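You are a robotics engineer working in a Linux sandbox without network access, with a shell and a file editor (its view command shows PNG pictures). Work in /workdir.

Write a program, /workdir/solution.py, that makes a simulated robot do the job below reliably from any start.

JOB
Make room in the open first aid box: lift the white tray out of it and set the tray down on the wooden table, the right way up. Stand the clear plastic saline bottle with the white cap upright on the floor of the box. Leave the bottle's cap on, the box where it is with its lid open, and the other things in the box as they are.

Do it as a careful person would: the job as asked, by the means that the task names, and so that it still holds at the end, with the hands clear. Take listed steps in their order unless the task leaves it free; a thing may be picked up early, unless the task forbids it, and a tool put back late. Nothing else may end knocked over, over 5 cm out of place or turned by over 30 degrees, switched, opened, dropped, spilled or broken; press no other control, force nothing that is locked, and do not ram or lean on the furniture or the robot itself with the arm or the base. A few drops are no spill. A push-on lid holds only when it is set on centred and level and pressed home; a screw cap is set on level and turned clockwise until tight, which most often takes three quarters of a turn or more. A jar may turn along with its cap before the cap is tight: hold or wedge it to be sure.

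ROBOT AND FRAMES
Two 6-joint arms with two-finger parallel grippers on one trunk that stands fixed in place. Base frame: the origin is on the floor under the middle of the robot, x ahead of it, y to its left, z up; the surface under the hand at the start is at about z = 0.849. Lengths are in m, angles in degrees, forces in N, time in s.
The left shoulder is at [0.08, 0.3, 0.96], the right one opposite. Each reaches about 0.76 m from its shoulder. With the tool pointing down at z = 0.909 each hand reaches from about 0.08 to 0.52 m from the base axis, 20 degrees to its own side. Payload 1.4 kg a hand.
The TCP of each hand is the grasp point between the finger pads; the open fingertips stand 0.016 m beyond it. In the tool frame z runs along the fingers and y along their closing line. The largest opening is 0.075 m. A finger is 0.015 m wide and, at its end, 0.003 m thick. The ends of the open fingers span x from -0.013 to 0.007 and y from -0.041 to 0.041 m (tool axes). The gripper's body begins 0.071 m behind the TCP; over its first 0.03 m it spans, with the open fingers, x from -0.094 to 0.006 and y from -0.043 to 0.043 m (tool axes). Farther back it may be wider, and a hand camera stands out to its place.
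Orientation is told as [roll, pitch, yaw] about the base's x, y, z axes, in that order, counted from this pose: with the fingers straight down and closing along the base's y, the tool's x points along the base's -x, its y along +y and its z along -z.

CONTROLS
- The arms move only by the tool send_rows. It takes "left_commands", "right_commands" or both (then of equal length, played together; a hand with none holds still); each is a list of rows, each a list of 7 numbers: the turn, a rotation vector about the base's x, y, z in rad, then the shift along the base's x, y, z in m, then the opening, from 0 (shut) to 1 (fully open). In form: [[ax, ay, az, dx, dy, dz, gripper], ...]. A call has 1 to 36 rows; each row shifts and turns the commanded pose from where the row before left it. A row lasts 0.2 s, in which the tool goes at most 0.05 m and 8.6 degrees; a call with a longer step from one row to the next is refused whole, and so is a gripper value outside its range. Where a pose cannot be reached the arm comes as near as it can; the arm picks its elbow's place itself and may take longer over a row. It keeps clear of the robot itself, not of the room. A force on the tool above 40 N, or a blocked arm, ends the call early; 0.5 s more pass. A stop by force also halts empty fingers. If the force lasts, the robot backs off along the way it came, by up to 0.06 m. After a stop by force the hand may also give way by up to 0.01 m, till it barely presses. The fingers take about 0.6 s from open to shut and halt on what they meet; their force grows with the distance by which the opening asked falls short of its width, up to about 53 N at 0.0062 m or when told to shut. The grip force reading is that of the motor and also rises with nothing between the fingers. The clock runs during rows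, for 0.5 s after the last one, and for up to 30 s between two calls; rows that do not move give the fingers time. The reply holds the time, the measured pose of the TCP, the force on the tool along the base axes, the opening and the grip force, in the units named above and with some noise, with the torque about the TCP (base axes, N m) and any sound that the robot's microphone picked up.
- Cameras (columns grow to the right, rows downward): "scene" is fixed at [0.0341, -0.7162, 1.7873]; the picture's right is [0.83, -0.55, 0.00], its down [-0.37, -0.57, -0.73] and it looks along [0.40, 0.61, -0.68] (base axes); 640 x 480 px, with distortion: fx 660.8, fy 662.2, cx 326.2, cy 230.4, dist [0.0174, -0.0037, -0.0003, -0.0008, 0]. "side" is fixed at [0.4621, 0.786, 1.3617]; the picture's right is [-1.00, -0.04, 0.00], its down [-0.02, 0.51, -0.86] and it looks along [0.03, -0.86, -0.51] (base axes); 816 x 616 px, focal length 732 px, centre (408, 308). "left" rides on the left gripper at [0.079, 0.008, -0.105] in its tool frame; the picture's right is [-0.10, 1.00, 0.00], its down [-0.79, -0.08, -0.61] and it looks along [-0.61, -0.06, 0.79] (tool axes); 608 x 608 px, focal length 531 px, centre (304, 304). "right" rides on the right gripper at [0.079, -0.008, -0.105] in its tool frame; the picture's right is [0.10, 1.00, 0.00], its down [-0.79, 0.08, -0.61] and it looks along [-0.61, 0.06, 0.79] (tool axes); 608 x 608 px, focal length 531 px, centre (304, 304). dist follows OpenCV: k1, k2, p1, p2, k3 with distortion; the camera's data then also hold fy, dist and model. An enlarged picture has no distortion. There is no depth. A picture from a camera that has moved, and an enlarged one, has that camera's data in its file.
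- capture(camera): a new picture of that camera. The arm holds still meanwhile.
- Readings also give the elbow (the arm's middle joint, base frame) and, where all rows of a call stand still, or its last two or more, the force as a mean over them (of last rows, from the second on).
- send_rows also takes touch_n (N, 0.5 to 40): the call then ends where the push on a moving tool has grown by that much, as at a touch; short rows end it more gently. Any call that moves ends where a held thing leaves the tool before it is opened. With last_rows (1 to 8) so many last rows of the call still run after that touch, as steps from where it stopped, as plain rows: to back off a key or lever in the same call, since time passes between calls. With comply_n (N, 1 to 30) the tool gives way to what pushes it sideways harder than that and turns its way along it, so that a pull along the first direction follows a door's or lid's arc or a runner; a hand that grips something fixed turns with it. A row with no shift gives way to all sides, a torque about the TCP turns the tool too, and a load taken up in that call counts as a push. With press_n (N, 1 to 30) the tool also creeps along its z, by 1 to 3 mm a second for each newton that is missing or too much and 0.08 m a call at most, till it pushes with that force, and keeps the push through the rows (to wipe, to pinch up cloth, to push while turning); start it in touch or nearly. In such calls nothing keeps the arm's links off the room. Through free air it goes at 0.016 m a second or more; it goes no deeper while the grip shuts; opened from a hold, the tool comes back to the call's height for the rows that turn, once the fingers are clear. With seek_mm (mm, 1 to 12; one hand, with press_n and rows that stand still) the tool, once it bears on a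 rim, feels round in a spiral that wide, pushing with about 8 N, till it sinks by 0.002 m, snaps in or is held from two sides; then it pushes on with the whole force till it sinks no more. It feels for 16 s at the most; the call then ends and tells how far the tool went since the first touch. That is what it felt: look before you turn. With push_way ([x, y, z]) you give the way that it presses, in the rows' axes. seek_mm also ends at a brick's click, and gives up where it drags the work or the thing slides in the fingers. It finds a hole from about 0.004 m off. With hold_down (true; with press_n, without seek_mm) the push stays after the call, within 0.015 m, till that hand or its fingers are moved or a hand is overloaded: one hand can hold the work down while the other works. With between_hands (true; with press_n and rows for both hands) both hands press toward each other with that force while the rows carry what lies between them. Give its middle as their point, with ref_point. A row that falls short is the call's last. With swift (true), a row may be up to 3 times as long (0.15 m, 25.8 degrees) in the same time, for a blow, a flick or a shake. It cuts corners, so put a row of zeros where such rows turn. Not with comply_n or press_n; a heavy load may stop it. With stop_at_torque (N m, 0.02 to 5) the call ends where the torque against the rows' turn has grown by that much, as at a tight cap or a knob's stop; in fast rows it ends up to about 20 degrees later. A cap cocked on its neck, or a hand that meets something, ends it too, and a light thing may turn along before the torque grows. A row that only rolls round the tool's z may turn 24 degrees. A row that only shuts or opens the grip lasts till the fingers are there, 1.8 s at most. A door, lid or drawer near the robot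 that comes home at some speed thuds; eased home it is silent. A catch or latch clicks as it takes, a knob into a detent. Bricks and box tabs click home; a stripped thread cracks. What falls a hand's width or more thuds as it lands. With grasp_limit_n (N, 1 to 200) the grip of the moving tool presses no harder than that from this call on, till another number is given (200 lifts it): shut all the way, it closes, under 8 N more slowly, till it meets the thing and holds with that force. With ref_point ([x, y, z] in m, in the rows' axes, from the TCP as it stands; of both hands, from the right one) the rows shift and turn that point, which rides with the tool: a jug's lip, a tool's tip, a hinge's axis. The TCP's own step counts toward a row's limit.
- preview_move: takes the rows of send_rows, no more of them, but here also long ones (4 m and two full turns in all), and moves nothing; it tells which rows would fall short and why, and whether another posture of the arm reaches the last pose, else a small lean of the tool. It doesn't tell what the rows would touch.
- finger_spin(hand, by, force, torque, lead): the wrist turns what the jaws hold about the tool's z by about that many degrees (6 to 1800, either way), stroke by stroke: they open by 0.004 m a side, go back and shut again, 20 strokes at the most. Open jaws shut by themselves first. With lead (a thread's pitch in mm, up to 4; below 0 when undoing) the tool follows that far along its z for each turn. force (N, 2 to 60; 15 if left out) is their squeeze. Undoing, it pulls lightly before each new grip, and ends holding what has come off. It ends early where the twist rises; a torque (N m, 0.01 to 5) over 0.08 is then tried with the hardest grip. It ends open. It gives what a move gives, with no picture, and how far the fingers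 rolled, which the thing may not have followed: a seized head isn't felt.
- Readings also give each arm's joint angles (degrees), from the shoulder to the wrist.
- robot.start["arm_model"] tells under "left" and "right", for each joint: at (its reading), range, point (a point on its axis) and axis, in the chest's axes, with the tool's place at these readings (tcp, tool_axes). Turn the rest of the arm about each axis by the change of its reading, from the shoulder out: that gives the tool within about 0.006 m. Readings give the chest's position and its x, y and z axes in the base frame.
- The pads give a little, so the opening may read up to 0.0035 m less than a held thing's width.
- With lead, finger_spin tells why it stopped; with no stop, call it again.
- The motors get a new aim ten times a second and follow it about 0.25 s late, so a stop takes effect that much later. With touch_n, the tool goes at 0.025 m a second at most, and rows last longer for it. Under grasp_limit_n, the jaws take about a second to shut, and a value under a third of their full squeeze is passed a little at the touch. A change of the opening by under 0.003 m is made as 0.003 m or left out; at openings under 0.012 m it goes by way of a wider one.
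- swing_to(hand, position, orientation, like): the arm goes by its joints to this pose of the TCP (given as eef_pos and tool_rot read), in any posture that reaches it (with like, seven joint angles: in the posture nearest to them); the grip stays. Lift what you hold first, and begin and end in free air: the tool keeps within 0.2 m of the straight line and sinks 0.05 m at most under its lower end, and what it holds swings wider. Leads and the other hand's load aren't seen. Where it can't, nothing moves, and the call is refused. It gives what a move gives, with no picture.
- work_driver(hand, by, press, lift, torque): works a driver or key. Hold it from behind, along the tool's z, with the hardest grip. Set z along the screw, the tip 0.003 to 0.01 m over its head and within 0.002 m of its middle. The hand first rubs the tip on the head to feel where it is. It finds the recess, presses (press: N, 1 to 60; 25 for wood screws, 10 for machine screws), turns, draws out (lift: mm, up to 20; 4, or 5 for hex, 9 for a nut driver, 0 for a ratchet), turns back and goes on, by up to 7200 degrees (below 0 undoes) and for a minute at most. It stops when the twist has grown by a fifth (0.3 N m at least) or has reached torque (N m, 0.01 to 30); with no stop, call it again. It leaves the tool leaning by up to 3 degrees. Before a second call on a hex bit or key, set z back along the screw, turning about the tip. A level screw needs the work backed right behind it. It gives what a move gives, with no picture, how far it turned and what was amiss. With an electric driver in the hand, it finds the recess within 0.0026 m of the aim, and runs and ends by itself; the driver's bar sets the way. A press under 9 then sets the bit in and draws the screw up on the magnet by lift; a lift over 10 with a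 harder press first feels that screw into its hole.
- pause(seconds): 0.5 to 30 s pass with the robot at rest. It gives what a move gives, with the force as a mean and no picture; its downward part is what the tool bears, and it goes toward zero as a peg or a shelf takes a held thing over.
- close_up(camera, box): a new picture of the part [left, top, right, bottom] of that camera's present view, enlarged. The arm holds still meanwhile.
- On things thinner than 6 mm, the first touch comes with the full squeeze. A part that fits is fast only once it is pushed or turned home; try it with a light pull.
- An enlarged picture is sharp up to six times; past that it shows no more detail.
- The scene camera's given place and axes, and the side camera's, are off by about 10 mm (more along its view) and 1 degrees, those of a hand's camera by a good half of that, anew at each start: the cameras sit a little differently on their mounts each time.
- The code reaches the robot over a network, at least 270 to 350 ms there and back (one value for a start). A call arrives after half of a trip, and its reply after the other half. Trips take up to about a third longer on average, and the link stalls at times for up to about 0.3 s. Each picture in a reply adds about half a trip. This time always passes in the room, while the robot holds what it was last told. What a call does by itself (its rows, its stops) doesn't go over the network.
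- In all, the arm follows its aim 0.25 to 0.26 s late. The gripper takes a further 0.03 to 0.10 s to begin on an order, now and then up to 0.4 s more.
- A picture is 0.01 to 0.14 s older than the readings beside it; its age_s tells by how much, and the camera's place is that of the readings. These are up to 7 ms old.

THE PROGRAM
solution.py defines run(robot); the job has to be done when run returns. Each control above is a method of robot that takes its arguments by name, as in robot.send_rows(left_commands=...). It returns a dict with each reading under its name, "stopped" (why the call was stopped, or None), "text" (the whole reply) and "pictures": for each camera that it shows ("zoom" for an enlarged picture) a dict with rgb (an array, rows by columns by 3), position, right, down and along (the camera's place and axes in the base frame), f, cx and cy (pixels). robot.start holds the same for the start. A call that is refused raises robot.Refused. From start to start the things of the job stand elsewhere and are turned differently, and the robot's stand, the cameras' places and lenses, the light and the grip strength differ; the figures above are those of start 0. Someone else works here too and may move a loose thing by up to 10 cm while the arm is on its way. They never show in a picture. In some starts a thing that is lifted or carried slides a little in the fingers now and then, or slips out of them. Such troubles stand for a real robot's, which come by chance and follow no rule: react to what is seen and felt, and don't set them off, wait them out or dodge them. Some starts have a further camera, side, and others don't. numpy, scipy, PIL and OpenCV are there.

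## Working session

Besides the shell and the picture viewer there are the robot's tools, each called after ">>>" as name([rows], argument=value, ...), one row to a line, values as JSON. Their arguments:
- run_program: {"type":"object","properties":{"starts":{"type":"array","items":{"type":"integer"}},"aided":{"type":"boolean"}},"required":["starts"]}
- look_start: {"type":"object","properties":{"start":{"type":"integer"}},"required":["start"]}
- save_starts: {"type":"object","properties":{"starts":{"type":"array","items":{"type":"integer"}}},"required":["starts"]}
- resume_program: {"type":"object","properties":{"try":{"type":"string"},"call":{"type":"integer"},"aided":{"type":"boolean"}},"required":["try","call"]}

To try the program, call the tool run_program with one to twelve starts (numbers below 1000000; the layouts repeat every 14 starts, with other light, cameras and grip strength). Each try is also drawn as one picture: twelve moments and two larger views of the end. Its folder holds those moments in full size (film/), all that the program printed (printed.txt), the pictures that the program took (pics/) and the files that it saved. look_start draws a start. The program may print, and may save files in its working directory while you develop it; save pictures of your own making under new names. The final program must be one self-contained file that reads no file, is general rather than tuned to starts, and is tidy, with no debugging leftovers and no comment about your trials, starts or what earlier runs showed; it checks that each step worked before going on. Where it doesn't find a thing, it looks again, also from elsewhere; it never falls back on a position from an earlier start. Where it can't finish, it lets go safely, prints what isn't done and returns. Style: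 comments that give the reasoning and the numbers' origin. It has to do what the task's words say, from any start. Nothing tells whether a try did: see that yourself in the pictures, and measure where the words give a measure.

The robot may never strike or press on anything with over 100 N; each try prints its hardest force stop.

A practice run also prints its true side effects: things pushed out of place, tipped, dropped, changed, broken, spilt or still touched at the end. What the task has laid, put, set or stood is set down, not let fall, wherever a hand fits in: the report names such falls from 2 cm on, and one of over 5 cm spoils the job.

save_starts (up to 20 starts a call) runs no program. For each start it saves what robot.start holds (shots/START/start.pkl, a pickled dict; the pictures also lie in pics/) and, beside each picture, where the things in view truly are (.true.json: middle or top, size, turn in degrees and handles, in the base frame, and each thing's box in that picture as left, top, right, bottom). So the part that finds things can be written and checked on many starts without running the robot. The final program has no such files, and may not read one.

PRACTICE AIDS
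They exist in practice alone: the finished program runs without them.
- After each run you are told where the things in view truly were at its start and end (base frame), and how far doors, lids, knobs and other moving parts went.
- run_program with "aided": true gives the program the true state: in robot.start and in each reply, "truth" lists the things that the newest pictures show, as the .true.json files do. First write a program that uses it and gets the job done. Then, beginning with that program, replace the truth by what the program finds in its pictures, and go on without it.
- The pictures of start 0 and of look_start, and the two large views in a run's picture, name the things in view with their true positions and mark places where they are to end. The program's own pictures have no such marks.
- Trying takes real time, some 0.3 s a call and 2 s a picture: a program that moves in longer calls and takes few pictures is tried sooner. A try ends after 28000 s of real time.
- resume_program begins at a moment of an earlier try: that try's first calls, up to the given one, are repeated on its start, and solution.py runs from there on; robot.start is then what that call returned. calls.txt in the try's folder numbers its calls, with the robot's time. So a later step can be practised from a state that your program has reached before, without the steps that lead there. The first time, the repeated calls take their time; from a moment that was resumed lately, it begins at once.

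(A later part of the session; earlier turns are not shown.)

```bash
cd /workdir; cat dev/src/60_space.py dev/src/80_eyes.py
```

```text
# ----------------------------------------------------------------------------
# Where there is room, and ways for the arms through it.
# ----------------------------------------------------------------------------

class Trouble(Exception):
    """A step did not work out; the message says how."""


def tints(colours):
    """Brightness, yellowness and redness as logarithms: shade changes the first only."""
    red, green, blue = np.log(colours).T
    return np.c_[np.log(colours.mean(1)), (red + green) / 2 - blue, red - green]


class Surface:
    """The cells of a level surface that have been seen bare."""

    def __init__(self, low, high, z, cell):
        self.low, self.cell = np.array(low), cell
        grid = np.meshgrid(*(np.arange(a, b, cell) for a, b in zip(low, high)), z, indexing="ij")
        self.points = np.stack(grid, -1).reshape(-1, 3)
        self.bare = np.zeros(grid[0].shape[:2], bool)
        self.mark()

    def patches(self, cells):
        """The cells as a map, without specks and hairlines."""
        return ndimage.binary_opening(cells.reshape(self.bare.shape), np.ones((3, 3)))

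    def mark(self, bare=False, covered=False):
        self.bare = (self.bare | bare) & np.logical_not(covered)
        bare = np.pad(self.bare, 1)
        depth = ndimage.distance_transform_edt(bare) - ndimage.distance_transform_edt(~bare)
        self.room = (depth[1:-1, 1:-1] - 0.5) * self.cell

    def room_at(self, points):
        """Distance to the nearest cell that isn't known to be bare."""
        cells = (points[..., :2] - self.low) / self.cell
        return ndimage.map_coordinates(self.room, np.moveaxis(cells, -1, 0), order=1,
                                       mode="nearest")


class Space:
    MARGIN = 0.025   # kept clear on the way: the arm strays up to a centimetre from its aim
    CLUTTER = 0.035  # height granted to whatever lies where the table wasn't seen bare
    LOW, HIGH = (0.22, -0.56), (0.86, 0.56)  # the part of the room that the work needs

    def __init__(self, world):
        self.world = world
        self.table = Surface(self.LOW, self.HIGH, 0, 5 * MM)
        self.floor = Surface((-0.064, -0.118), (0.064, 0.118), BOX_FLOOR, 2 * MM)
        self.wood = False  # the cells that the scene camera saw as wood last time

    def map_table(self, picture, camera):
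        """Mark the table's cells that show wood."""
        local = carry(inv(camera) @ self.world.frame("table"), self.table.points)
        # The table's front edge is wood too, and seems to lie beyond the top. Unlike the
        # top, it doesn't also show behind a point 3 cm lower.
        layers = [local, local - 0.03 * UP @ camera[:3, :3]]
        shown = np.all([picture.contains(picture.project(points)) for points in layers], axis=0)
        top, below = (tints(picture.colours(points)) for points in layers)
        yellow = shown & (top[:, 1] > 0.25)  # wood has about 0.5, white and grey things 0
        if yellow.sum() < 200:
            return
        usual = np.median(top[yellow], axis=0)
        wood = np.all([(tint[:, 0] > usual[0] - 1.1) & (tint[:, 1] > 0.55 * usual[1])
                       & (np.abs(tint[:, 2] - usual[2]) < 0.14) for tint in (top, below)], axis=0)
        covered = False
        if picture.camera == "scene":  # from the lower side camera, the varnish mirrors things
            gone = self.wood & (top[:, 1] < 0.3 * usual[1])
            gone[gone] = self.world.in_sight(picture, carry(camera, local[gone]))
            covered, self.wood = self.table.patches(gone), wood & shown
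        self.table.mark(self.table.patches(wood & shown), covered)

    def map_under(self, name):
        """What stands on the table stands on a bare part, and counts by its own shape."""
        if self.world.parent(name) == "table":
            local = carry(inv(self.world.frame(name)) @ self.world.frame("table"),
                          self.table.points + 0.02 * UP)
            self.table.mark((SHAPES[name].distance(local) < 0.015).reshape(self.table.bare.shape))

    def map_floor(self, picture):
        """Mark the cells of the box's floor that show white."""
        box = inv(self.world.frame(f"{picture.camera} camera")) @ self.world.frame("box")
        white = np.median(tints(picture.colours(carry(box, Box.LEDGE[:, :3]))), axis=0)
        local = carry(box, self.floor.points)
        tint = tints(picture.colours(local)) - white
        bare = (picture.contains(picture.project(local)) & (ring_width(self.floor.points) < 0.062)
                & (tint[:, 0] > -0.7) & (norm(tint[:, 1:], axis=1) < 0.12))
        self.floor.mark(self.floor.patches(bare))

    def distance(self, points, but=()):
        """From the table, what lies on it, and the known things except those named."""
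        local = carry(inv(self.world.frame("table")), points)
        distances = [local[..., 2], self.HIGH[1] + self.MARGIN - np.abs(points[..., 1]),
                     np.hypot(np.maximum(self.table.room_at(local), 0),
                              np.maximum(local[..., 2] - self.CLUTTER, 0))]
        return np.minimum(np.min(distances, axis=0), self.things_distance(points, but))

    def things_distance(self, points, but=()):
        distances = [np.ones(points.shape[:-1])]
        for name in set(self.world.things()) - set(but):
            local = carry(inv(self.world.frame(name)), points)
            distances.append(SHAPES[name].distance(local))
            if name == "box":
                distances.append(Box.fittings_distance(local))
        return np.min(distances, axis=0)

    def bulk(self, hand, joints, gap=None, but=()):
        """Balls that cover an arm, and its load unless that is named in but."""
        world, arm, load = self.world, self.world.arms[hand], self.world.load(hand)
        balls = arm.balls(joints, arm.read_gap(world.reading) if gap is None else gap)
        if load is None:
            return balls
        if load in but:  # where there is room for it, there is for the fingertips
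            return balls[norm(balls[:, :3] - arm.tool(joints)[:3, 3], axis=1) > 0.025]
        return np.vstack([balls, carry_balls(arm.tool(joints) @ world.grip(load), LOAD_BALLS[load])])

    def clearance(self, hand, path, gap=None, but=()):
        """The least room round an arm and its load over some postures.

        The things named in but count neither as obstacles nor as a load.
        """
        world, load = self.world, self.world.load(hand)
        balls = np.vstack([self.bulk(hand, joints, gap, but) for joints in path])
        other = world.arm_balls(other_hand(hand))
        distances = np.minimum(self.distance(balls[:, :3], (*but, load)),
                               (cdist(balls[:, :3], other[:, :3]) - other[:, 3]).min(1))
        return np.min(distances - balls[:, 3])

    def way_up(self, hand, joints, height):
        """Postures a centimetre apart, straight up from this one, leaning where reach demands."""
        arm, path = self.world.arms[hand], [joints]
        axis = np.cross(arm.tool(joints)[:3, 3] - arm.base, UP)
        steps = [np.r_[np.radians(lean) * axis / norm(axis), 0.01 * UP] for lean in (0, 2, 4, 6)]
        for _ in range(round(height / 0.01)):
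            higher = [arm.joints(stepped(arm.tool(path[-1]), step), -2) for step in steps]
            path += [joints for joints in higher if joints is not None][:1]
        return path

    def route(self, hand, goal):
        """Postures to pass on the way to a goal: directly, or round what stands between."""
        arm, start, goal = self.world.arms[hand], tuple(self.world.joints(hand)), tuple(goal)

        @cache
        def room(a, b):
            steps = int(np.abs(np.subtract(a, b)).max() / 2.5) + 2
            return self.clearance(hand, np.linspace(a, b, steps))

        def exits(end):
            # Shoulder back and elbow in; the wrist undoes that, so a load stays level.
            vias = [np.clip(np.add(end, (swing, lift, bend, -lift - bend, 0, 0)), *arm.limits.T)
                    for swing, lift, bend in product((0, -9, 9), (0, -10, -22, -38, -55),
                                                     (-12, 0, 12, 28, 45)) if lift + bend < 10]
            return [end, *map(tuple, vias + self.way_up(hand, np.array(end), 0.12)[4::4])]

        routes = [(start, a, b, goal) for a, b in product(exits(start), exits(goal))]
        routes.sort(key=lambda route: norm(np.diff(route, axis=0), axis=1).sum() + len(set(route)))
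        for margin, route in product((self.MARGIN, 0.6 * self.MARGIN), routes):
            # Near an end that is itself tight, it is enough not to get any tighter.
            first, last = (min(margin, room(end, end) - 2 * MM) for end in (start, goal))
            middle = min(first if route[1] is start else margin, last if route[2] is goal else margin)
            if (room(*route[:2]) >= first and room(*route[2:]) >= last
                    and room(*route[1:3]) >= max(middle, 0.7 * margin)):
                return np.array(route)
        raise Trouble(f"the {hand} arm has no free way")

    def viewpoint(self, hand, target, distance, eye=UP):
        """A posture whose camera sees the target, as nearly as it can from that side."""
        arm = self.world.arms[hand]
        mount = inv(self.world.frame(f"{hand} camera")) @ self.world.frame(hand)
        # The fingers fill the picture's lower half, so the target goes 13 degrees higher.
        mount = pose(turn("x", -13)) @ mount
        postures = []
        for slope, bearing, roll in product(range(0, 61, 6), range(-90, 91, 15),
                                            range(-90, 91, 15)):
            axes = turn("z", bearing) @ turn("y", -slope) @ TOOL_DOWN @ turn("z", 90 + roll)
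            joints = arm.joints(pose(axes, target - distance * axes[:, 2]) @ mount, spare=3)
            if joints is not None:
                awkward = norm(joints[4:] - (90, 0)) / 600
                postures.append((norm(axes[:, 2] + eye / norm(eye)) + awkward, joints))
        for _, joints in sorted(postures, key=lambda posture: posture[0]):
            if self.clearance(hand, [joints]) > self.MARGIN + 0.01:
                return joints
        return None


# ----------------------------------------------------------------------------
# Looking for things and for room.
# ----------------------------------------------------------------------------

def tipped(tilts, step):
    """Turns that tip a thing by each of the tilts, every way, about step degrees apart."""
    for tilt in tilts:
        ways = int(1 + 360 / step * np.sin(np.radians(tilt)))
        for way in np.linspace(0, 360, ways, endpoint=False):
            yield turn("z", way) @ turn("y", tilt) @ turn("z", -way)


def bottle_attitudes(tilts, floor):
    """The bottle with its foot's edge on a floor, and its middle over the origin."""
    return [pose(axes, (*-(axes @ Bottle.MIDDLE)[:2], floor + BOTTLE_RADIUS * norm(axes[:2, 2])))
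            for axes in tipped(tilts, 7)]


def tray_attitudes(yaw):
    """The tray fallen on the box: the steeper it lies, the farther it has dipped in."""
    return [pose(axes @ turn("z", yaw + off), UP * (BOX_RIM - 0.05 * norm(axes[:2, 2])))
            for axes in tipped(range(0, 51, 10), 14) for off in range(-24, 25, 8)]


class Eyes:
    def __init__(self, world, space, body):
        self.world, self.space, self.body = world, space, body
        self.box_sights = Counter()  # the good sights of the box that each hand's camera has had
        self.fallen = set()  # the things that have left the fingers, and may lie any way

    def picture_of(self, camera, name):
        """A new picture of a known thing; the box, if in view, steadies a hand's camera."""
        picture = self.body.picture(camera, self.world.middle(name), SHAPES[name].SIZE + 0.03)
        if camera in HANDS:
            self.steady(picture)
        return picture

    def look(self, camera, name):
        picture = self.picture_of(camera, name)
        seen = self.world.sight(picture, name)
        if camera in HANDS and not seen:  # from near, rounded edges blur over too many pixels
            return self.world.sight(picture.halved(), name)
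        return seen

    def steady(self, picture):
        """Learn where a hand's camera is from the box. Seen flat, its rings run together."""
        world = self.world
        return ("box" in world.things()
                and (world.frame(f"{picture.camera} camera")[2, 3]
                     > world.frame("box")[2, 3] + BOX_RIM + 0.06)
                and world.sight(picture, "box", stray=0))

    def confirm(self, name):
        """True if a fixed camera sees the thing, False if one should, else None."""
        sights = [self.look(camera, name) for camera in self.body.fixed_cameras]
        return max((sight for sight in sights if sight is not None), default=None)

    def view_with(self, hand, target, distance, eye):
        """A picture of a place from a free hand, or None if it can't be had."""
        if self.world.load(hand):
            return None
        if not self.world.load(other_hand(hand)):
            self.body.park(other_hand(hand))
        joints = self.space.viewpoint(hand, target, distance, eye)
        if joints is None:
            return None
        self.body.travel(hand, joints)
        if self.body.gap[hand] < FULL_GAP:  # open fingers leave the picture's middle free
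            self.body.fingers(hand, FULL_GAP)
        return self.body.picture(hand)

    def calibrate(self, hand):
        """Show an arm much of the box first: an unsure camera could mistake a corner of it.

        It takes two unlike postures to tell the joints' offsets apart.
        """
        world, arm = self.world, self.world.arms[hand]
        for distance, height in ((0.3, 1.5), (0.3, 0.4), (0.38, 1)):
            if self.box_sights[hand] < 2 and "box" in world.things():
                target = carry(world.frame("box"), (0, 0.03 * arm.side, 0.1))
                picture = self.view_with(hand, target, distance, arm.base + height * UP - target)
                if picture and self.steady(picture):
                    self.box_sights[hand] += 1
                    if world.parent("tray") == "box":  # it covers half of the box's edges
                        world.sight(picture, "tray")

    def view(self, target, distance=0.33, eye=UP):
        """A picture of a place from the nearer hand that can take it, or None."""
        for hand in sorted(HANDS, key=lambda hand: norm(self.world.arms[hand].base - target)):
            self.calibrate(hand)
            picture = self.view_with(hand, target, distance, eye)
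            if picture:
                self.steady(picture)
                return picture
        return None

    def locate(self, name):
        """Bring a thing's pose up to date, from as many views as it takes."""
        world = self.world
        if name in world.things() and (self.confirm(name) or self.inspect(name)):
            return
        for camera in [] if name in self.fallen else self.body.fixed_cameras:
            world.forget(name)
            if self.search(name, camera) and self.confirm(name):
                return
        world.forget(name)
        spots = [(0.5, y) for y in (-0.15, 0.1, 0.35, -0.4)]
        for spot in [world.lost_at[name], *spots] if name in world.lost_at else spots:
            if self.search_closely(name, np.array(spot)) and self.inspect(name):
                return
            world.forget(name)
        raise Trouble(f"the {name} is nowhere to be seen")

    def inspect(self, name):
        """A close look at a known thing with a hand's camera."""
        picture = self.view(self.world.middle(name), 0.28, (-1, 0, 2))
        return picture and self.world.sight(picture, name)

    def guesses(self, picture, name, low, high, any_way):
        """Where a picture suggests that a thing is, between two corners on the table."""
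        world, guesses = self.world, []
        middle = np.r_[np.add(low, high) / 2, TABLE_Z + 0.05]
        # The search's steps of 5 mm must come to no more than a few pixels.
        while picture.focal[0] / norm(world.frame(f"{picture.camera} camera")[:3, 3] - middle) > 1100:
            picture = picture.halved()

        def scan(parent, attitudes, *region):
            frames = world.guesses(picture, name, attitudes, *region)
            guesses.extend((picture, parent, frame) for frame in frames)

        # The box's lid opens away from the robot.
        yaws = {"box": range(-60, 61, 6), "tray": range(0, 360, 8), "bottle": [0]}[name]
        scan("table", [pose(turn("z", yaw)) for yaw in yaws], low, high)
        if any_way and name != "box":
            box = world.frame("box")
            inside = (np.maximum(low, box[:2, 3] - (0.06, 0.1)),
                      np.minimum(high, box[:2, 3] + (0.06, 0.1)), 0.06)
            if name == "tray":
                scan("askew", tray_attitudes(heading(box[:, 0])), *inside)
            else:
                scan("table", bottle_attitudes([90], 0), low, high)
                scan("box", bottle_attitudes([0], BOX_FLOOR), *inside)
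                scan("askew", bottle_attitudes(range(8, 65, 8), BOX_FLOOR), *inside)
        return guesses

    def seats(self, picture):
        """Guesses for the tray on the box's ledge."""
        return [(picture, "box", self.world.frame("box") @ pose(turn("z", yaw), (0, y, BOX_LEDGE)))
                for yaw in (0, 180) for y in np.linspace(-1, 1, 11) * TRAY_SEAT * MM]

    def search(self, name, camera):
        """Find a thing that stands as it should, with one fixed camera."""
        if name == "tray":
            picture = self.picture_of(camera, "box")
            if self.world.adopt(name, self.seats(picture), [picture], least=0):
                return True
        picture = self.body.picture(camera)
        guesses = self.guesses(picture, name, self.space.LOW, self.space.HIGH, any_way=False)
        return self.world.adopt(name, guesses, [picture], least=0)

    def search_closely(self, name, spot):
        """Find a thing that may lie any way, round a spot. So many poses take several views."""
        target = np.r_[spot, TABLE_Z + 0.05]
        pictures = [self.view(target, 0.38, (-1, 0, 3)),
                    *(self.body.picture(camera, target, 0.2) for camera in self.body.fixed_cameras)]
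        pictures, guesses = [picture for picture in pictures if picture], []
        for picture in pictures:
            guesses += self.guesses(picture, name, spot - 0.2, spot + 0.2, any_way=True)
        if name == "tray":
            guesses += self.seats(pictures[0])
        return self.world.adopt(name, guesses, pictures, least=0.12)

    def see_load(self, hand, name, pressed=0):
        """See how a thing sits in the fingers. False if it seems not to be there.

        It may have turned toward hanging, or by as many degrees as it has been pressed round.
        """
        world = self.world
        pictures = [self.picture_of(camera, name) for camera in (hand, *self.body.fixed_cameras)]
        pictures[0] = pictures[0].halved()  # this near, a millimetre is up to nine pixels
        twin = world.twin()
        weights = twin.weigh_all(pictures, name, stray=1)
        if min(weights) < 0 or sum(weights) < 0.1:
            grip = world.grip(name)
            down, middle = -world.frame(hand)[2, :3], carry(grip, SHAPES[name].MIDDLE)
            swing = pressed or heading((middle[::2] @ down[::2], np.cross(middle, down)[1]))
            frames = [shifted(world.frame(hand) @ pivoted(grip, degrees), -slide * UP)
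                      for degrees in np.linspace(0, swing, int(abs(swing) / 8) + 1)
                      for slide in (2 * MM, 10 * MM)]
            if world.adopt(name, list(product(pictures, [hand], frames)), pictures,
                           least=max(1.2 * sum(weights), 0) + 0.03):
                return True
        if sum(weights) >= 0:
            world.become(twin)
        return sum(weights) >= 0

    def survey_table(self):
        """Look down on the table round the box. The views overlap, as each has a spot of glare."""
        world, views = self.world, []
        for x, y in ((0.07, 0.26), (-0.03, 0.2), (-0.12, 0.24), (-0.15, 0), (-0.07, -0.2),
                     (-0.07, -0.33)):
            picture = self.view(carry(world.frame("box"), (x, y, 0)), 0.36)
            if picture:
                views.append((picture,
                              inv(world.frame("box")) @ world.frame(f"{picture.camera} camera")))
        # Later sights still shift the whole estimate, so the views are tied to the box.
        for picture, camera in views:
            self.space.map_table(picture, world.frame("box") @ camera)
        self.body.park_free_hands()
        self.glance_at_table()

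    def glance_at_table(self):
        for camera in self.body.fixed_cameras:
            self.space.map_table(self.body.picture(camera), self.world.frame(f"{camera} camera"))

    def survey_floor(self):
        """Look down into both ends of the box."""
        self.space.floor.mark(covered=True)
        for y in (0.075, -0.075):
            picture = self.view(carry(self.world.frame("box"), (0, y, 0)))
            if picture:
                self.space.map_floor(picture)
        self.body.park_free_hands()
```

```bash
cd /workdir; cat dev/src/00_doc.py dev/src/10_geometry.py dev/src/20_shapes.py dev/src/30_picture.py; cat dev/mk.sh; cat dev/ed.py
```

```text
"""Lift the tray out of the first aid box, then stand the saline bottle in the box."""
from collections import Counter, namedtuple
from contextlib import suppress
from copy import copy
from functools import cache, cached_property
from itertools import product

import cv2
import numpy as np
from numpy.linalg import inv, norm
from scipy import ndimage
from scipy.spatial.distance import cdist
from scipy.spatial.transform import Rotation

# ----------------------------------------------------------------------------
# Poses are 4 x 4 matrices, lengths are in m, angles in degrees unless they are
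# rotation vectors.
# ----------------------------------------------------------------------------

MM = 0.001
UP = np.array([0.0, 0.0, 1.0])
TOOL_DOWN = np.diag([-1.0, 1.0, -1.0])  # the tool's axes at roll = pitch = yaw = 0


def rotation(vector):
    return cv2.Rodrigues(np.asarray(vector, float))[0]


def rotation_vector(matrix):
    return Rotation.from_matrix(matrix).as_rotvec()


def turn(axis, degrees):
    return rotation(np.eye(3)["xyz".index(axis)] * np.radians(degrees))


def pose(axes=np.eye(3), at=(0, 0, 0)):
    result = np.eye(4)
    result[:3, :3], result[:3, 3] = axes, at
    return result


def carry(frame, points):
    """Points given in a frame, told in that frame's parent."""
    return np.asarray(points) @ frame[:3, :3].T + frame[:3, 3]


def shifted(frame, by):
    return pose(frame[:3, :3], frame[:3, 3] + by)


def twist(six):
    """The pose made of a rotation vector and a shift."""
    return pose(rotation(six[:3]), six[3:])


def untwist(frame):
    return np.r_[rotation_vector(frame[:3, :3]), frame[:3, 3]]


def step_between(a, b):
    """The turn and shift from pose a to pose b in base axes, as a row takes them."""
    return np.r_[rotation_vector(b[:3, :3] @ a[:3, :3].T), b[:3, 3] - a[:3, 3]]


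def stepped(frame, step):
    return pose(rotation(step[:3]) @ frame[:3, :3], frame[:3, 3] + step[3:])


def spread(degrees, metres):
    """Covariance of a twist from the standard deviations of its turn and shift."""
    return np.diag(np.r_[np.radians(degrees) * np.ones(3), metres * np.ones(3)] ** 2)


def spread_about(pivot, covariance):
    """The covariance of a twist about a pivot, as that of a twist about the pivot's parent."""
    axes = pivot[:3, :3]
    lever = np.block([[axes, 0 * axes], [np.cross(pivot[:3, 3], axes.T).T, axes]])
    return lever @ covariance @ lever.T


def heading(vector):
    return np.degrees(np.arctan2(vector[1], vector[0]))


def tilt_of(frame):
    return np.degrees(np.arccos(np.clip(frame[2, 2], -1, 1)))


def tool_axes(yaw, lean):
    """Fingers closing level, leaning from straight down toward the heading yaw."""
    return turn("z", yaw) @ turn("y", -lean) @ TOOL_DOWN


def hinge(axis, point, degrees):
    """A turn about an axis through a point."""
    axes = rotation(np.multiply(axis, np.radians(degrees)))
    return pose(axes, point - axes @ point)


def lean_of(grip):
    """The fingers' lean on a thing. A grip is the thing's pose in the tool's frame."""
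    return heading((-grip[2, 2], -grip[0, 2]))


def pivoted(grip, degrees):
    """A pinch gives way most easily by turning between the pads, which adds to the lean."""
    return hinge((0, 1, 0), 5 * MM * UP, degrees) @ grip


# ----------------------------------------------------------------------------
# The things' shapes. Their dimensions (here in mm) are measured from pictures.
#
# Each frame has its origin in the middle of the thing's underside and z up. The
# box's x points to the hinge; the tray's y points to its rounded end.
#
# An edge point is a row [point, tangent, signed]. A signed edge is brighter on
# the left of its tangent: faces that look up catch more light than walls do,
# and that tells apart the many parallel edges of white things.
# ----------------------------------------------------------------------------

BOX_EXTRA = 53.4    # each outline's half length is this much over its half width
BOX_BOW = 0.032     # the ends bow: the corners stand back by this part of the length
BOX_FLOOR, BOX_LEDGE, BOX_RIM = 3 * MM, 92 * MM, 123 * MM
TRAY_SEAT = 65      # from the box's middle to the seated tray's
TRAY_HEIGHT = 31 * MM
WALL_Y, DIVIDER_Y = -62.4 * MM, -26.2 * MM  # the tray's straight wall and its cross divider
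BOTTLE_Z = np.array([3, 60, 72, 82, 92, 102, 110, 117, 121]) * MM
BOTTLE_R = np.array([24.3, 24.4, 23.9, 23.2, 21.7, 19.6, 16.2, 13.0, 12.0]) * MM
BOTTLE_RADIUS, BOTTLE_HEIGHT = 24.5 * MM, 141.5 * MM
CAP_RADIUS, CAP_FOOT = 14.3 * MM, 124.6 * MM
# A finger's outline as its hand's camera sees it, in tool axes, y from the pad.
FINGER = np.array([(6.4, 21.5, -47.8), (6.0, 7.0, -12.5), (5.9, 2.1, 15.1), (4.3, 0, 15.9),
                   (-7.9, 0, 15.3), (-33.4, 0.5, -17.4), (-60, 3.8, -38.8)])
FULL_GAP = 0.075


def curve(corners, bright=0, spacing=6):
    """Edge points along a polyline in mm; bright is 1 for its left, -1 for its right."""
    corners = np.array(corners, float)
    run = np.r_[0, np.cumsum(norm(np.diff(corners, axis=0), axis=1))]
    count = int(run[-1] / spacing) + 1
    at = (np.arange(count) + 0.5) * run[-1] / count
    points, ahead = (np.stack([np.interp(s, run, c) for c in corners.T], 1)
                     for s in (at, at + 0.01))
    return np.c_[points * MM, (ahead - points) * 100 * (bright or 1), np.full(count, abs(bright))]


def box_ring(half_width, radius, z, bright=0, y=0):
    """One of the level outlines of the box or the tray, anticlockwise."""
    corners = []
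    for k, signs in enumerate([(1, 1), (-1, 1), (-1, -1), (1, -1)]):
        angles = (k + np.linspace(0, 1, 12)) * np.pi / 2
        middle = np.array([half_width - radius, half_width + BOX_EXTRA - radius]) * signs
        corners += list(middle + radius * np.c_[np.cos(angles), np.sin(angles)])
    across, along = np.array(corners + corners[:1]).T
    along = along * (1 - BOX_BOW * (across / half_width) ** 2)
    return curve(np.c_[across, along + y, np.full(len(along), z)], bright)


def tray_ring(half_width, radius, back, z, bright=0):
    """The tray fits the box's end, and is cut off by a straight wall."""
    ring = box_ring(half_width, radius, z, bright, -0.5 - TRAY_SEAT)
    return np.vstack([ring[ring[:, 1] > -back * MM],
                      curve([(-half_width, -back, z), (half_width, -back, z)], bright, 4.5)])


def circle(radius, z, spacing):
    angles = np.linspace(0, 2 * np.pi, 73)
    return curve(np.c_[radius * np.cos(angles), radius * np.sin(angles), np.full(73, z)],
                 spacing=spacing)


def ring_width(points):
    """Half width of the box's outline that passes through each point."""
    x, y = np.abs(points[..., 0]), np.abs(points[..., 1])
    core = 42 * MM  # half width less corner radius, about the same at every height
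    y = y / (1 - BOX_BOW * np.minimum(x / 0.075, 1) ** 2) - BOX_EXTRA * MM
    return core + block_distance(np.stack([x, y], -1), [-core] * 2, [core] * 2)


def block_distance(points, low, high):
    """Signed distance from a block given by two opposite corners."""
    out = np.maximum(np.subtract(low, points), np.subtract(points, high))
    return norm(np.maximum(out, 0), axis=-1) + np.minimum(out.max(-1), 0)


def facing(ring, eye):
    """How far the eye stands outside a ring's wall, per height above the ring."""
    sight = eye - ring[:, :3]
    return (sight[:, 0] * ring[:, 4] - sight[:, 1] * ring[:, 3]) / (np.abs(sight[:, 2]) + 1e-6)


def crossings(edges, eye, z):
    """Where the lines of sight to edge points pass a height."""
    points = edges[:, :3]
    return points + (eye - points) * (z - points[:, 2:]) / (eye[2] - points[:, 2:])


class Box:
    RIM_INSIDE = box_ring(76.1, 34, 120.8, -1)
    RIM_OUTSIDE, FLANGE = box_ring(83.1, 38, 122.7), box_ring(83.3, 38, 119.8)
    LEDGE = np.vstack([box_ring(68, 29, 91.6, -1), box_ring(73.4, 32.3, 92.3, 1)])
    FOOT = box_ring(65.3, 27.5, 1)
    MIDDLE, SIZE = (0, 0, 0.07), 0.16  # a ball that holds it
    POINTS = 400  # edge points in a full view, about

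    @classmethod
    def edges(cls, eye):
        # The outline against the background is the rim's far side, the flange where
        # it is seen edge-on, and the near part of the foot that the flange leaves free.
        outline = np.vstack([cls.RIM_OUTSIDE[facing(cls.RIM_OUTSIDE, eye) < -0.4],
                             cls.FLANGE[np.abs(facing(cls.FLANGE, eye) + 0.05) < 0.15]])
        hinges = (outline[:, 0] > 0) & (np.abs(np.abs(outline[:, 1]) - 0.067) < 0.03)
        ledge = ring_width(crossings(cls.LEDGE, eye, BOX_RIM)) < 0.073
        foot = (facing(cls.FOOT, eye) > 0.15) & (ring_width(crossings(cls.FOOT, eye, 0.11)) > 0.088)
        return np.vstack([cls.RIM_INSIDE, outline[~hinges], cls.LEDGE[ledge], cls.FOOT[foot]])

    @staticmethod
    def distance(points):
        """From the walls: the part below the ledge, and the part above with the flange."""
        section = np.stack([ring_width(points), points[..., 2]], -1)
        return np.minimum(block_distance(section, (0.063, 0), (0.070, BOX_LEDGE)),
                          block_distance(section, (0.075, BOX_LEDGE), (0.086, BOX_RIM)))

    @staticmethod
    def fittings_distance(points):
        """From the contents, which end below the ledge, and from the lid with its latch."""
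        contents = np.maximum(ring_width(points) - 0.066, points[..., 2] - 0.08)
        lid = (points - (0.094, 0, BOX_RIM)) @ turn("y", 25)  # it stands open by 115 degrees
        return np.min([contents, block_distance(lid, (-0.006, -0.14, 0), (0.04, 0.14, 0.185)),
                       block_distance(lid, (-0.035, -0.04, 0.16), (0, 0.04, 0.185))], axis=0)


class Tray:
    # The walls' tops are bright strips 2 mm wide: an edge for either side.
    OUTER, INNER = (tray_ring(72.3 + s, 32.2 + s, 62.4 + s, 30.7, s) for s in (1, -1))
    DIVIDERS = np.vstack([curve(line, s, 4.5) for s in (1, -1) for line in (
        [(-70, DIVIDER_Y / MM - s, 28.3), (70, DIVIDER_Y / MM - s, 28.3)],
        [(s, -23, 26.4), (s, 59, 26.4)])])
    FOOT = tray_ring(70.6, 31.5, 60.8, 0.7)
    CORNERS = np.vstack([curve([(70.6 * s, -60.8, 1), (73.3 * s, -63.4, 30)], spacing=4)
                         for s in (1, -1)])
    MIDDLE, SIZE, POINTS = (0, 0, 0.015), 0.1, 330

    @classmethod
    def edges(cls, eye):
        corners = cls.CORNERS[(eye[0] / cls.CORNERS[:, 0] > 1) | (eye[1] < WALL_Y)]
        dividers = cls.DIVIDERS[cls.plan_distance(crossings(cls.DIVIDERS, eye, TRAY_HEIGHT)) < 0]
        near_top, foot = (ring[facing(ring, eye) > 0.25] for ring in (cls.OUTER, cls.FOOT))
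        edges = np.vstack([cls.OUTER, cls.INNER, dividers, corners, foot])
        if norm(eye) > 0.22:
            return edges
        # The camera of the hand that takes it sees the tops so flat that they are hardly
        # brighter, and the near wall so large that it needs more points.
        near = np.vstack([near_top, foot, corners])
        edges[::3, 6] = edges[1::3, 6] = near[:, 6] = 0
        more = [np.c_[near[:, :3] + by * near[:, 3:6], near[:, 3:]] for by in (-1.5 * MM, 1.5 * MM)]
        return np.vstack([edges if eye[2] > TRAY_HEIGHT + 3 * MM else near, *more])

    @staticmethod
    def plan_distance(points):
        return np.maximum(ring_width(points + (0, TRAY_SEAT * MM, 0)) - 0.0745,
                          WALL_Y - MM - points[..., 1])

    @classmethod
    def distance(cls, points):
        section = np.stack([cls.plan_distance(points), points[..., 2]], -1)
        return block_distance(section, (-1, 0), (0, TRAY_HEIGHT))


class Bottle:
    CAP_TOP = circle(14.1, 141, 2.5)
    # The cap's lower edge, the label's upper edge and the foot.
    HOOPS = np.vstack([circle(14.3, 124.6, 2.5), circle(24.4, 58.4, 5), circle(24, 2.9, 4)])
    MIDDLE, SIZE, POINTS = (0, 0, 0.07), 0.08, 200

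    @classmethod
    def edges(cls, eye):
        z = np.r_[np.arange(6, 119, 2.5), np.arange(126, 141, 1.5)] * MM
        body = z < CAP_FOOT
        radius = np.where(body, np.interp(z, BOTTLE_Z, BOTTLE_R), CAP_RADIUS)
        slope = body * (np.interp(z + MM, BOTTLE_Z, BOTTLE_R) - radius) / MM
        # The outline runs where the line of sight grazes the surface of revolution.
        grazing = (radius + slope * (eye[2] - z)) / np.hypot(*eye[:2])
        parts = [cls.CAP_TOP[(facing(cls.CAP_TOP, eye) > 0) | (eye[2] > BOTTLE_HEIGHT)],
                 cls.HOOPS[facing(cls.HOOPS, eye) > 0]]
        for side in (1, -1):
            angle = np.arctan2(eye[1], eye[0]) + side * np.arccos(np.clip(grazing, -1, 1))
            outward = np.c_[np.cos(angle), np.sin(angle)]
            outline = np.c_[outward * radius[:, None], z, outward * slope[:, None],
                            np.ones(len(z)), np.zeros(len(z))]
            parts.append(outline[np.abs(grazing) < 0.95])
        return np.vstack(parts)

    @staticmethod
    def distance(points):
        z = points[..., 2]
        radius = np.maximum(np.interp(z, BOTTLE_Z, BOTTLE_R), CAP_RADIUS)
        section = np.stack([norm(points[..., :2], axis=-1) - radius, z], -1)
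        return block_distance(section, (-1, 0), (0, BOTTLE_HEIGHT))


SHAPES = {"box": Box, "tray": Tray, "bottle": Bottle}


def plain_edges(name, eye):
    """A thing's edges but those seen end-on: their points crowd together and match anything."""
    edges = SHAPES[name].edges(eye)
    sight = edges[:, :3] - eye
    return edges[norm(np.cross(sight, edges[:, 3:6]), axis=1) > 0.22 * norm(sight, axis=1)]


def finger_edges(gap):
    """Both fingers' outlines; they are darker than whatever lies behind them."""
    return np.vstack([curve((FINGER + (0, gap / MM / 2, 0)) * (1, side, 1), -side, 2)
                      for side in (1, -1)])


def balls_along(corners, radius, spacing):
    """Balls [centre, radius] in m, strung along a polyline in mm."""
    centres = np.vstack([curve(corners, spacing=spacing)[:, :3], np.array(corners) * MM])
    return np.c_[centres, np.full(len(centres), radius * MM)]


def carry_balls(frame, balls):
    return np.c_[carry(frame, balls[:, :3]), balls[:, 3]]


# What a carried thing takes up, for planning the way.
LOAD_BALLS = {
    "tray": balls_along([(-60, -50, 15), (60, -50, 15), (60, 45, 15), (-60, 45, 15),
                         (-60, -50, 15), (60, 45, 15)], 17, 14),
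    "bottle": np.vstack([balls_along([(0, 0, 24), (0, 0, 100)], 25, 15),
                         balls_along(circle(24, 0, 14)[:, :3] / MM, 0, 20)])}


# ----------------------------------------------------------------------------
# Pictures, and fitting a thing's edges to them.
# ----------------------------------------------------------------------------

class Picture:
    """A picture with its lens."""

    DIRECTIONS = 16  # edge directions told apart in the coarse search

    def __init__(self, camera, data):
        self.camera, self.rgb = camera, np.asarray(data["rgb"])
        self.focal = np.array([data["f"], data.get("fy", data["f"])])
        self.centre = np.array([data["cx"], data["cy"]]) - 0.5  # pixel centres
        self.distortion = data.get("dist")
        self.size = np.array(self.rgb.shape[1::-1])
        # Logarithms make contrast independent of exposure and colour cast; the
        # offset keeps the grain of dark areas from passing for edges.
        smooth = cv2.GaussianBlur(self.rgb.astype(np.float32), (0, 0), 0.7) + 15
        red, green, blue = np.log(smooth).transpose(2, 0, 1)
        yellow = cv2.GaussianBlur((red + green) / 2 - blue, (0, 0), 0.7)
        planes = np.dstack([np.log(smooth.mean(2)), 0.7 * yellow])
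        self.slopes = np.dstack([cv2.Sobel(planes, -1, 1, 0, scale=1 / 8),
                                 cv2.Sobel(planes, -1, 0, 1, scale=1 / 8)])

    def halved(self):
        """The same view with half the pixels each way."""
        (f, fy), (cx, cy) = self.focal / 2, (self.centre + 0.5) / 2
        rgb = cv2.resize(self.rgb, None, fx=0.5, fy=0.5, interpolation=cv2.INTER_AREA)
        return Picture(self.camera, dict(rgb=rgb, f=f, fy=fy, cx=cx, cy=cy, dist=self.distortion))

    def project(self, points):
        """Pixels of points given in the camera's frame."""
        depth = np.maximum(points[..., 2], 0.005)
        x, y = points[..., 0] / depth, points[..., 1] / depth
        if self.distortion is not None:
            k1, k2, p1, p2, k3 = self.distortion
            r2 = np.minimum(x * x + y * y, 1.0)  # the polynomial holds in view only
            radial = 1 + r2 * (k1 + r2 * (k2 + r2 * k3)) + 2 * (p1 * y + p2 * x)
            x, y = x * radial + p2 * r2, y * radial + p1 * r2
        return np.stack([x, y], -1) * self.focal + self.centre

    def contains(self, pixels):
        return np.all((pixels > 2) & (pixels < self.size - 3), axis=-1)

    def outline(self, frame, edges):
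        """Pixels of edge points, and the normals that point to their left."""
        pixels = self.project(carry(frame, edges[:, :3]))
        along = self.project(carry(frame, edges[:, :3] + 1e-4 * edges[:, 3:6])) - pixels
        along /= norm(along, axis=1, keepdims=True) + 1e-12
        return pixels, along[:, ::-1] * [1, -1]

    @staticmethod
    def edge_strength(slopes, nx, ny, signed):
        """0 to 1: how clearly the slopes show an edge with this normal."""
        across = slopes[..., :2] * nx + slopes[..., 2:] * ny
        along = slopes[..., :2] * ny - slopes[..., 2:] * nx
        # Slope along the edge counts against it, which silences grain and clutter.
        brighter = across[..., 0] - 1.5 * np.abs(along[..., 0])
        different = (np.hypot(across[..., 0], across[..., 1])
                     - 1.5 * np.hypot(along[..., 0], along[..., 1]))
        slope = np.maximum(np.where(signed, brighter, different), 0)
        return slope / (slope + 0.03)  # white on white has about 3 % a pixel

    def profiles(self, pixels, normals, edges, offsets):
        """Edge strength at the offsets along each point's normal."""
        places = pixels[:, None] + offsets[:, None] * normals[:, None]
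        slopes = cv2.remap(self.slopes, places.astype(np.float32), None, cv2.INTER_LINEAR)
        return self.edge_strength(slopes, normals[:, None, :1], normals[:, None, 1:],
                                  edges[:, 6:] > 0)

    @cached_property
    def coarse_maps(self):
        """Edge strength by kind and direction, widened to forgive about 3 pixels."""
        maps = np.zeros((2, self.DIRECTIONS, *self.rgb.shape[:2]), np.uint8)
        for signed, k in product((0, 1), range(self.DIRECTIONS)):
            angle = 2 * np.pi * k / self.DIRECTIONS
            strength = self.edge_strength(self.slopes, float(np.cos(angle)),
                                          float(np.sin(angle)), signed)
            wide = cv2.dilate(cv2.GaussianBlur(strength, (0, 0), 1), np.ones((5, 5)))
            maps[signed, k, 1:-1, 1:-1] = 255 * cv2.GaussianBlur(wide, (0, 0), 2)[1:-1, 1:-1]
        return maps

    def coarse_scores(self, frame, edges, moves):
        """Rough match of the edges at a pose, for each set of small point shifts."""
        normals = self.outline(frame, edges)[1]
        direction = np.rint(heading(normals.T) * self.DIRECTIONS / 360).astype(int)
        pixels = self.project(carry(frame, edges[:, :3]) + moves)
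        pixels = np.clip(np.rint(pixels), 0, self.size - 1).astype(int)
        return self.coarse_maps[edges[:, 6].astype(int), direction,
                                pixels[..., 1], pixels[..., 0]].mean(1) / 255

    def pull(self, frame, edges, reach):
        """Normal equations of the twist that draws the edges onto those within reach."""
        pixels, normals = self.outline(frame, edges)
        offsets = np.linspace(-1, 1, 8 * int(reach) + 9) * (2.5 * reach + 1.5)
        weights = (self.profiles(pixels, normals, edges, offsets) ** 2
                   * np.exp(-0.5 * (offsets / reach) ** 2))
        total = weights.sum(1)
        wanted = weights @ offsets / (total + 1e-9)
        slide = np.stack([((self.project(carry(frame @ twist(d), edges[:, :3])) - pixels)
                           * normals).sum(1) for d in np.eye(6) * 1e-5]) / 1e-5
        # Neighbouring points err together, so each counts as good to 2 pixels and 1.5 mm only.
        noise = np.hypot(2, 1.5 * MM * self.focal[0] / carry(frame, edges[:, :3])[:, 2])
        weighted = slide * total / (total + 0.3) / noise ** 2
        return weighted @ slide.T, weighted @ wanted

    def match(self, frame, edges):
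        """How much more edge the picture has on these edges than a few pixels beside them."""
        pixels, normals = self.outline(frame, edges)
        offsets = np.add.outer([0, -11, -8, -5, 5, 8, 11], [-0.8, 0, 0.8])
        strength = self.profiles(pixels, normals, edges, offsets.ravel())
        strength = strength.reshape(-1, *offsets.shape).max(2).mean(0)
        return strength[0] - strength[1:].mean()

    def colours(self, points):
        """Mean colour round each point of the camera's frame."""
        pixels = np.clip(np.rint(self.project(points)), 0, self.size - 1).astype(int)
        smooth = cv2.GaussianBlur(self.rgb.astype(np.float32), (0, 0), 1.2)
        return smooth[pixels[:, 1], pixels[:, 0]] + 1


#!/bin/bash
# mk.sh [dev|noside|final] [things to drop on purpose]
cd /workdir/dev
cat src/*.py > ../solution.py
if [ "$1" != final ]; then
  if [ "$1" = noside ]; then echo "NOSIDE=True" >> ../solution.py; else echo "NOSIDE=False" >> ../solution.py; fi
  echo "INJECT='$2'.split()" >> ../solution.py
  cat devlog.py >> ../solution.py
fi
python3 -m py_compile ../solution.py && wc -l ../solution.py
def sub(f,a,b,n=1):
    import glob
    f=glob.glob(f'/workdir/dev/src/{f}*.py')[0] if isinstance(f,int) else f
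    s=open(f).read(); assert a in s,(f,a); open(f,'w').write(s.replace(a,b) if n==0 else s.replace(a,b,n))
def between(n,a,b,new):
    import glob
    f=glob.glob(f'/workdir/dev/src/{n}*.py')[0] if isinstance(n,int) else n; s=open(f).read(); i=s.index(a); j=s.index(b,i) if b else len(s); open(f,'w').write(s[:i]+new+s[j:])
```

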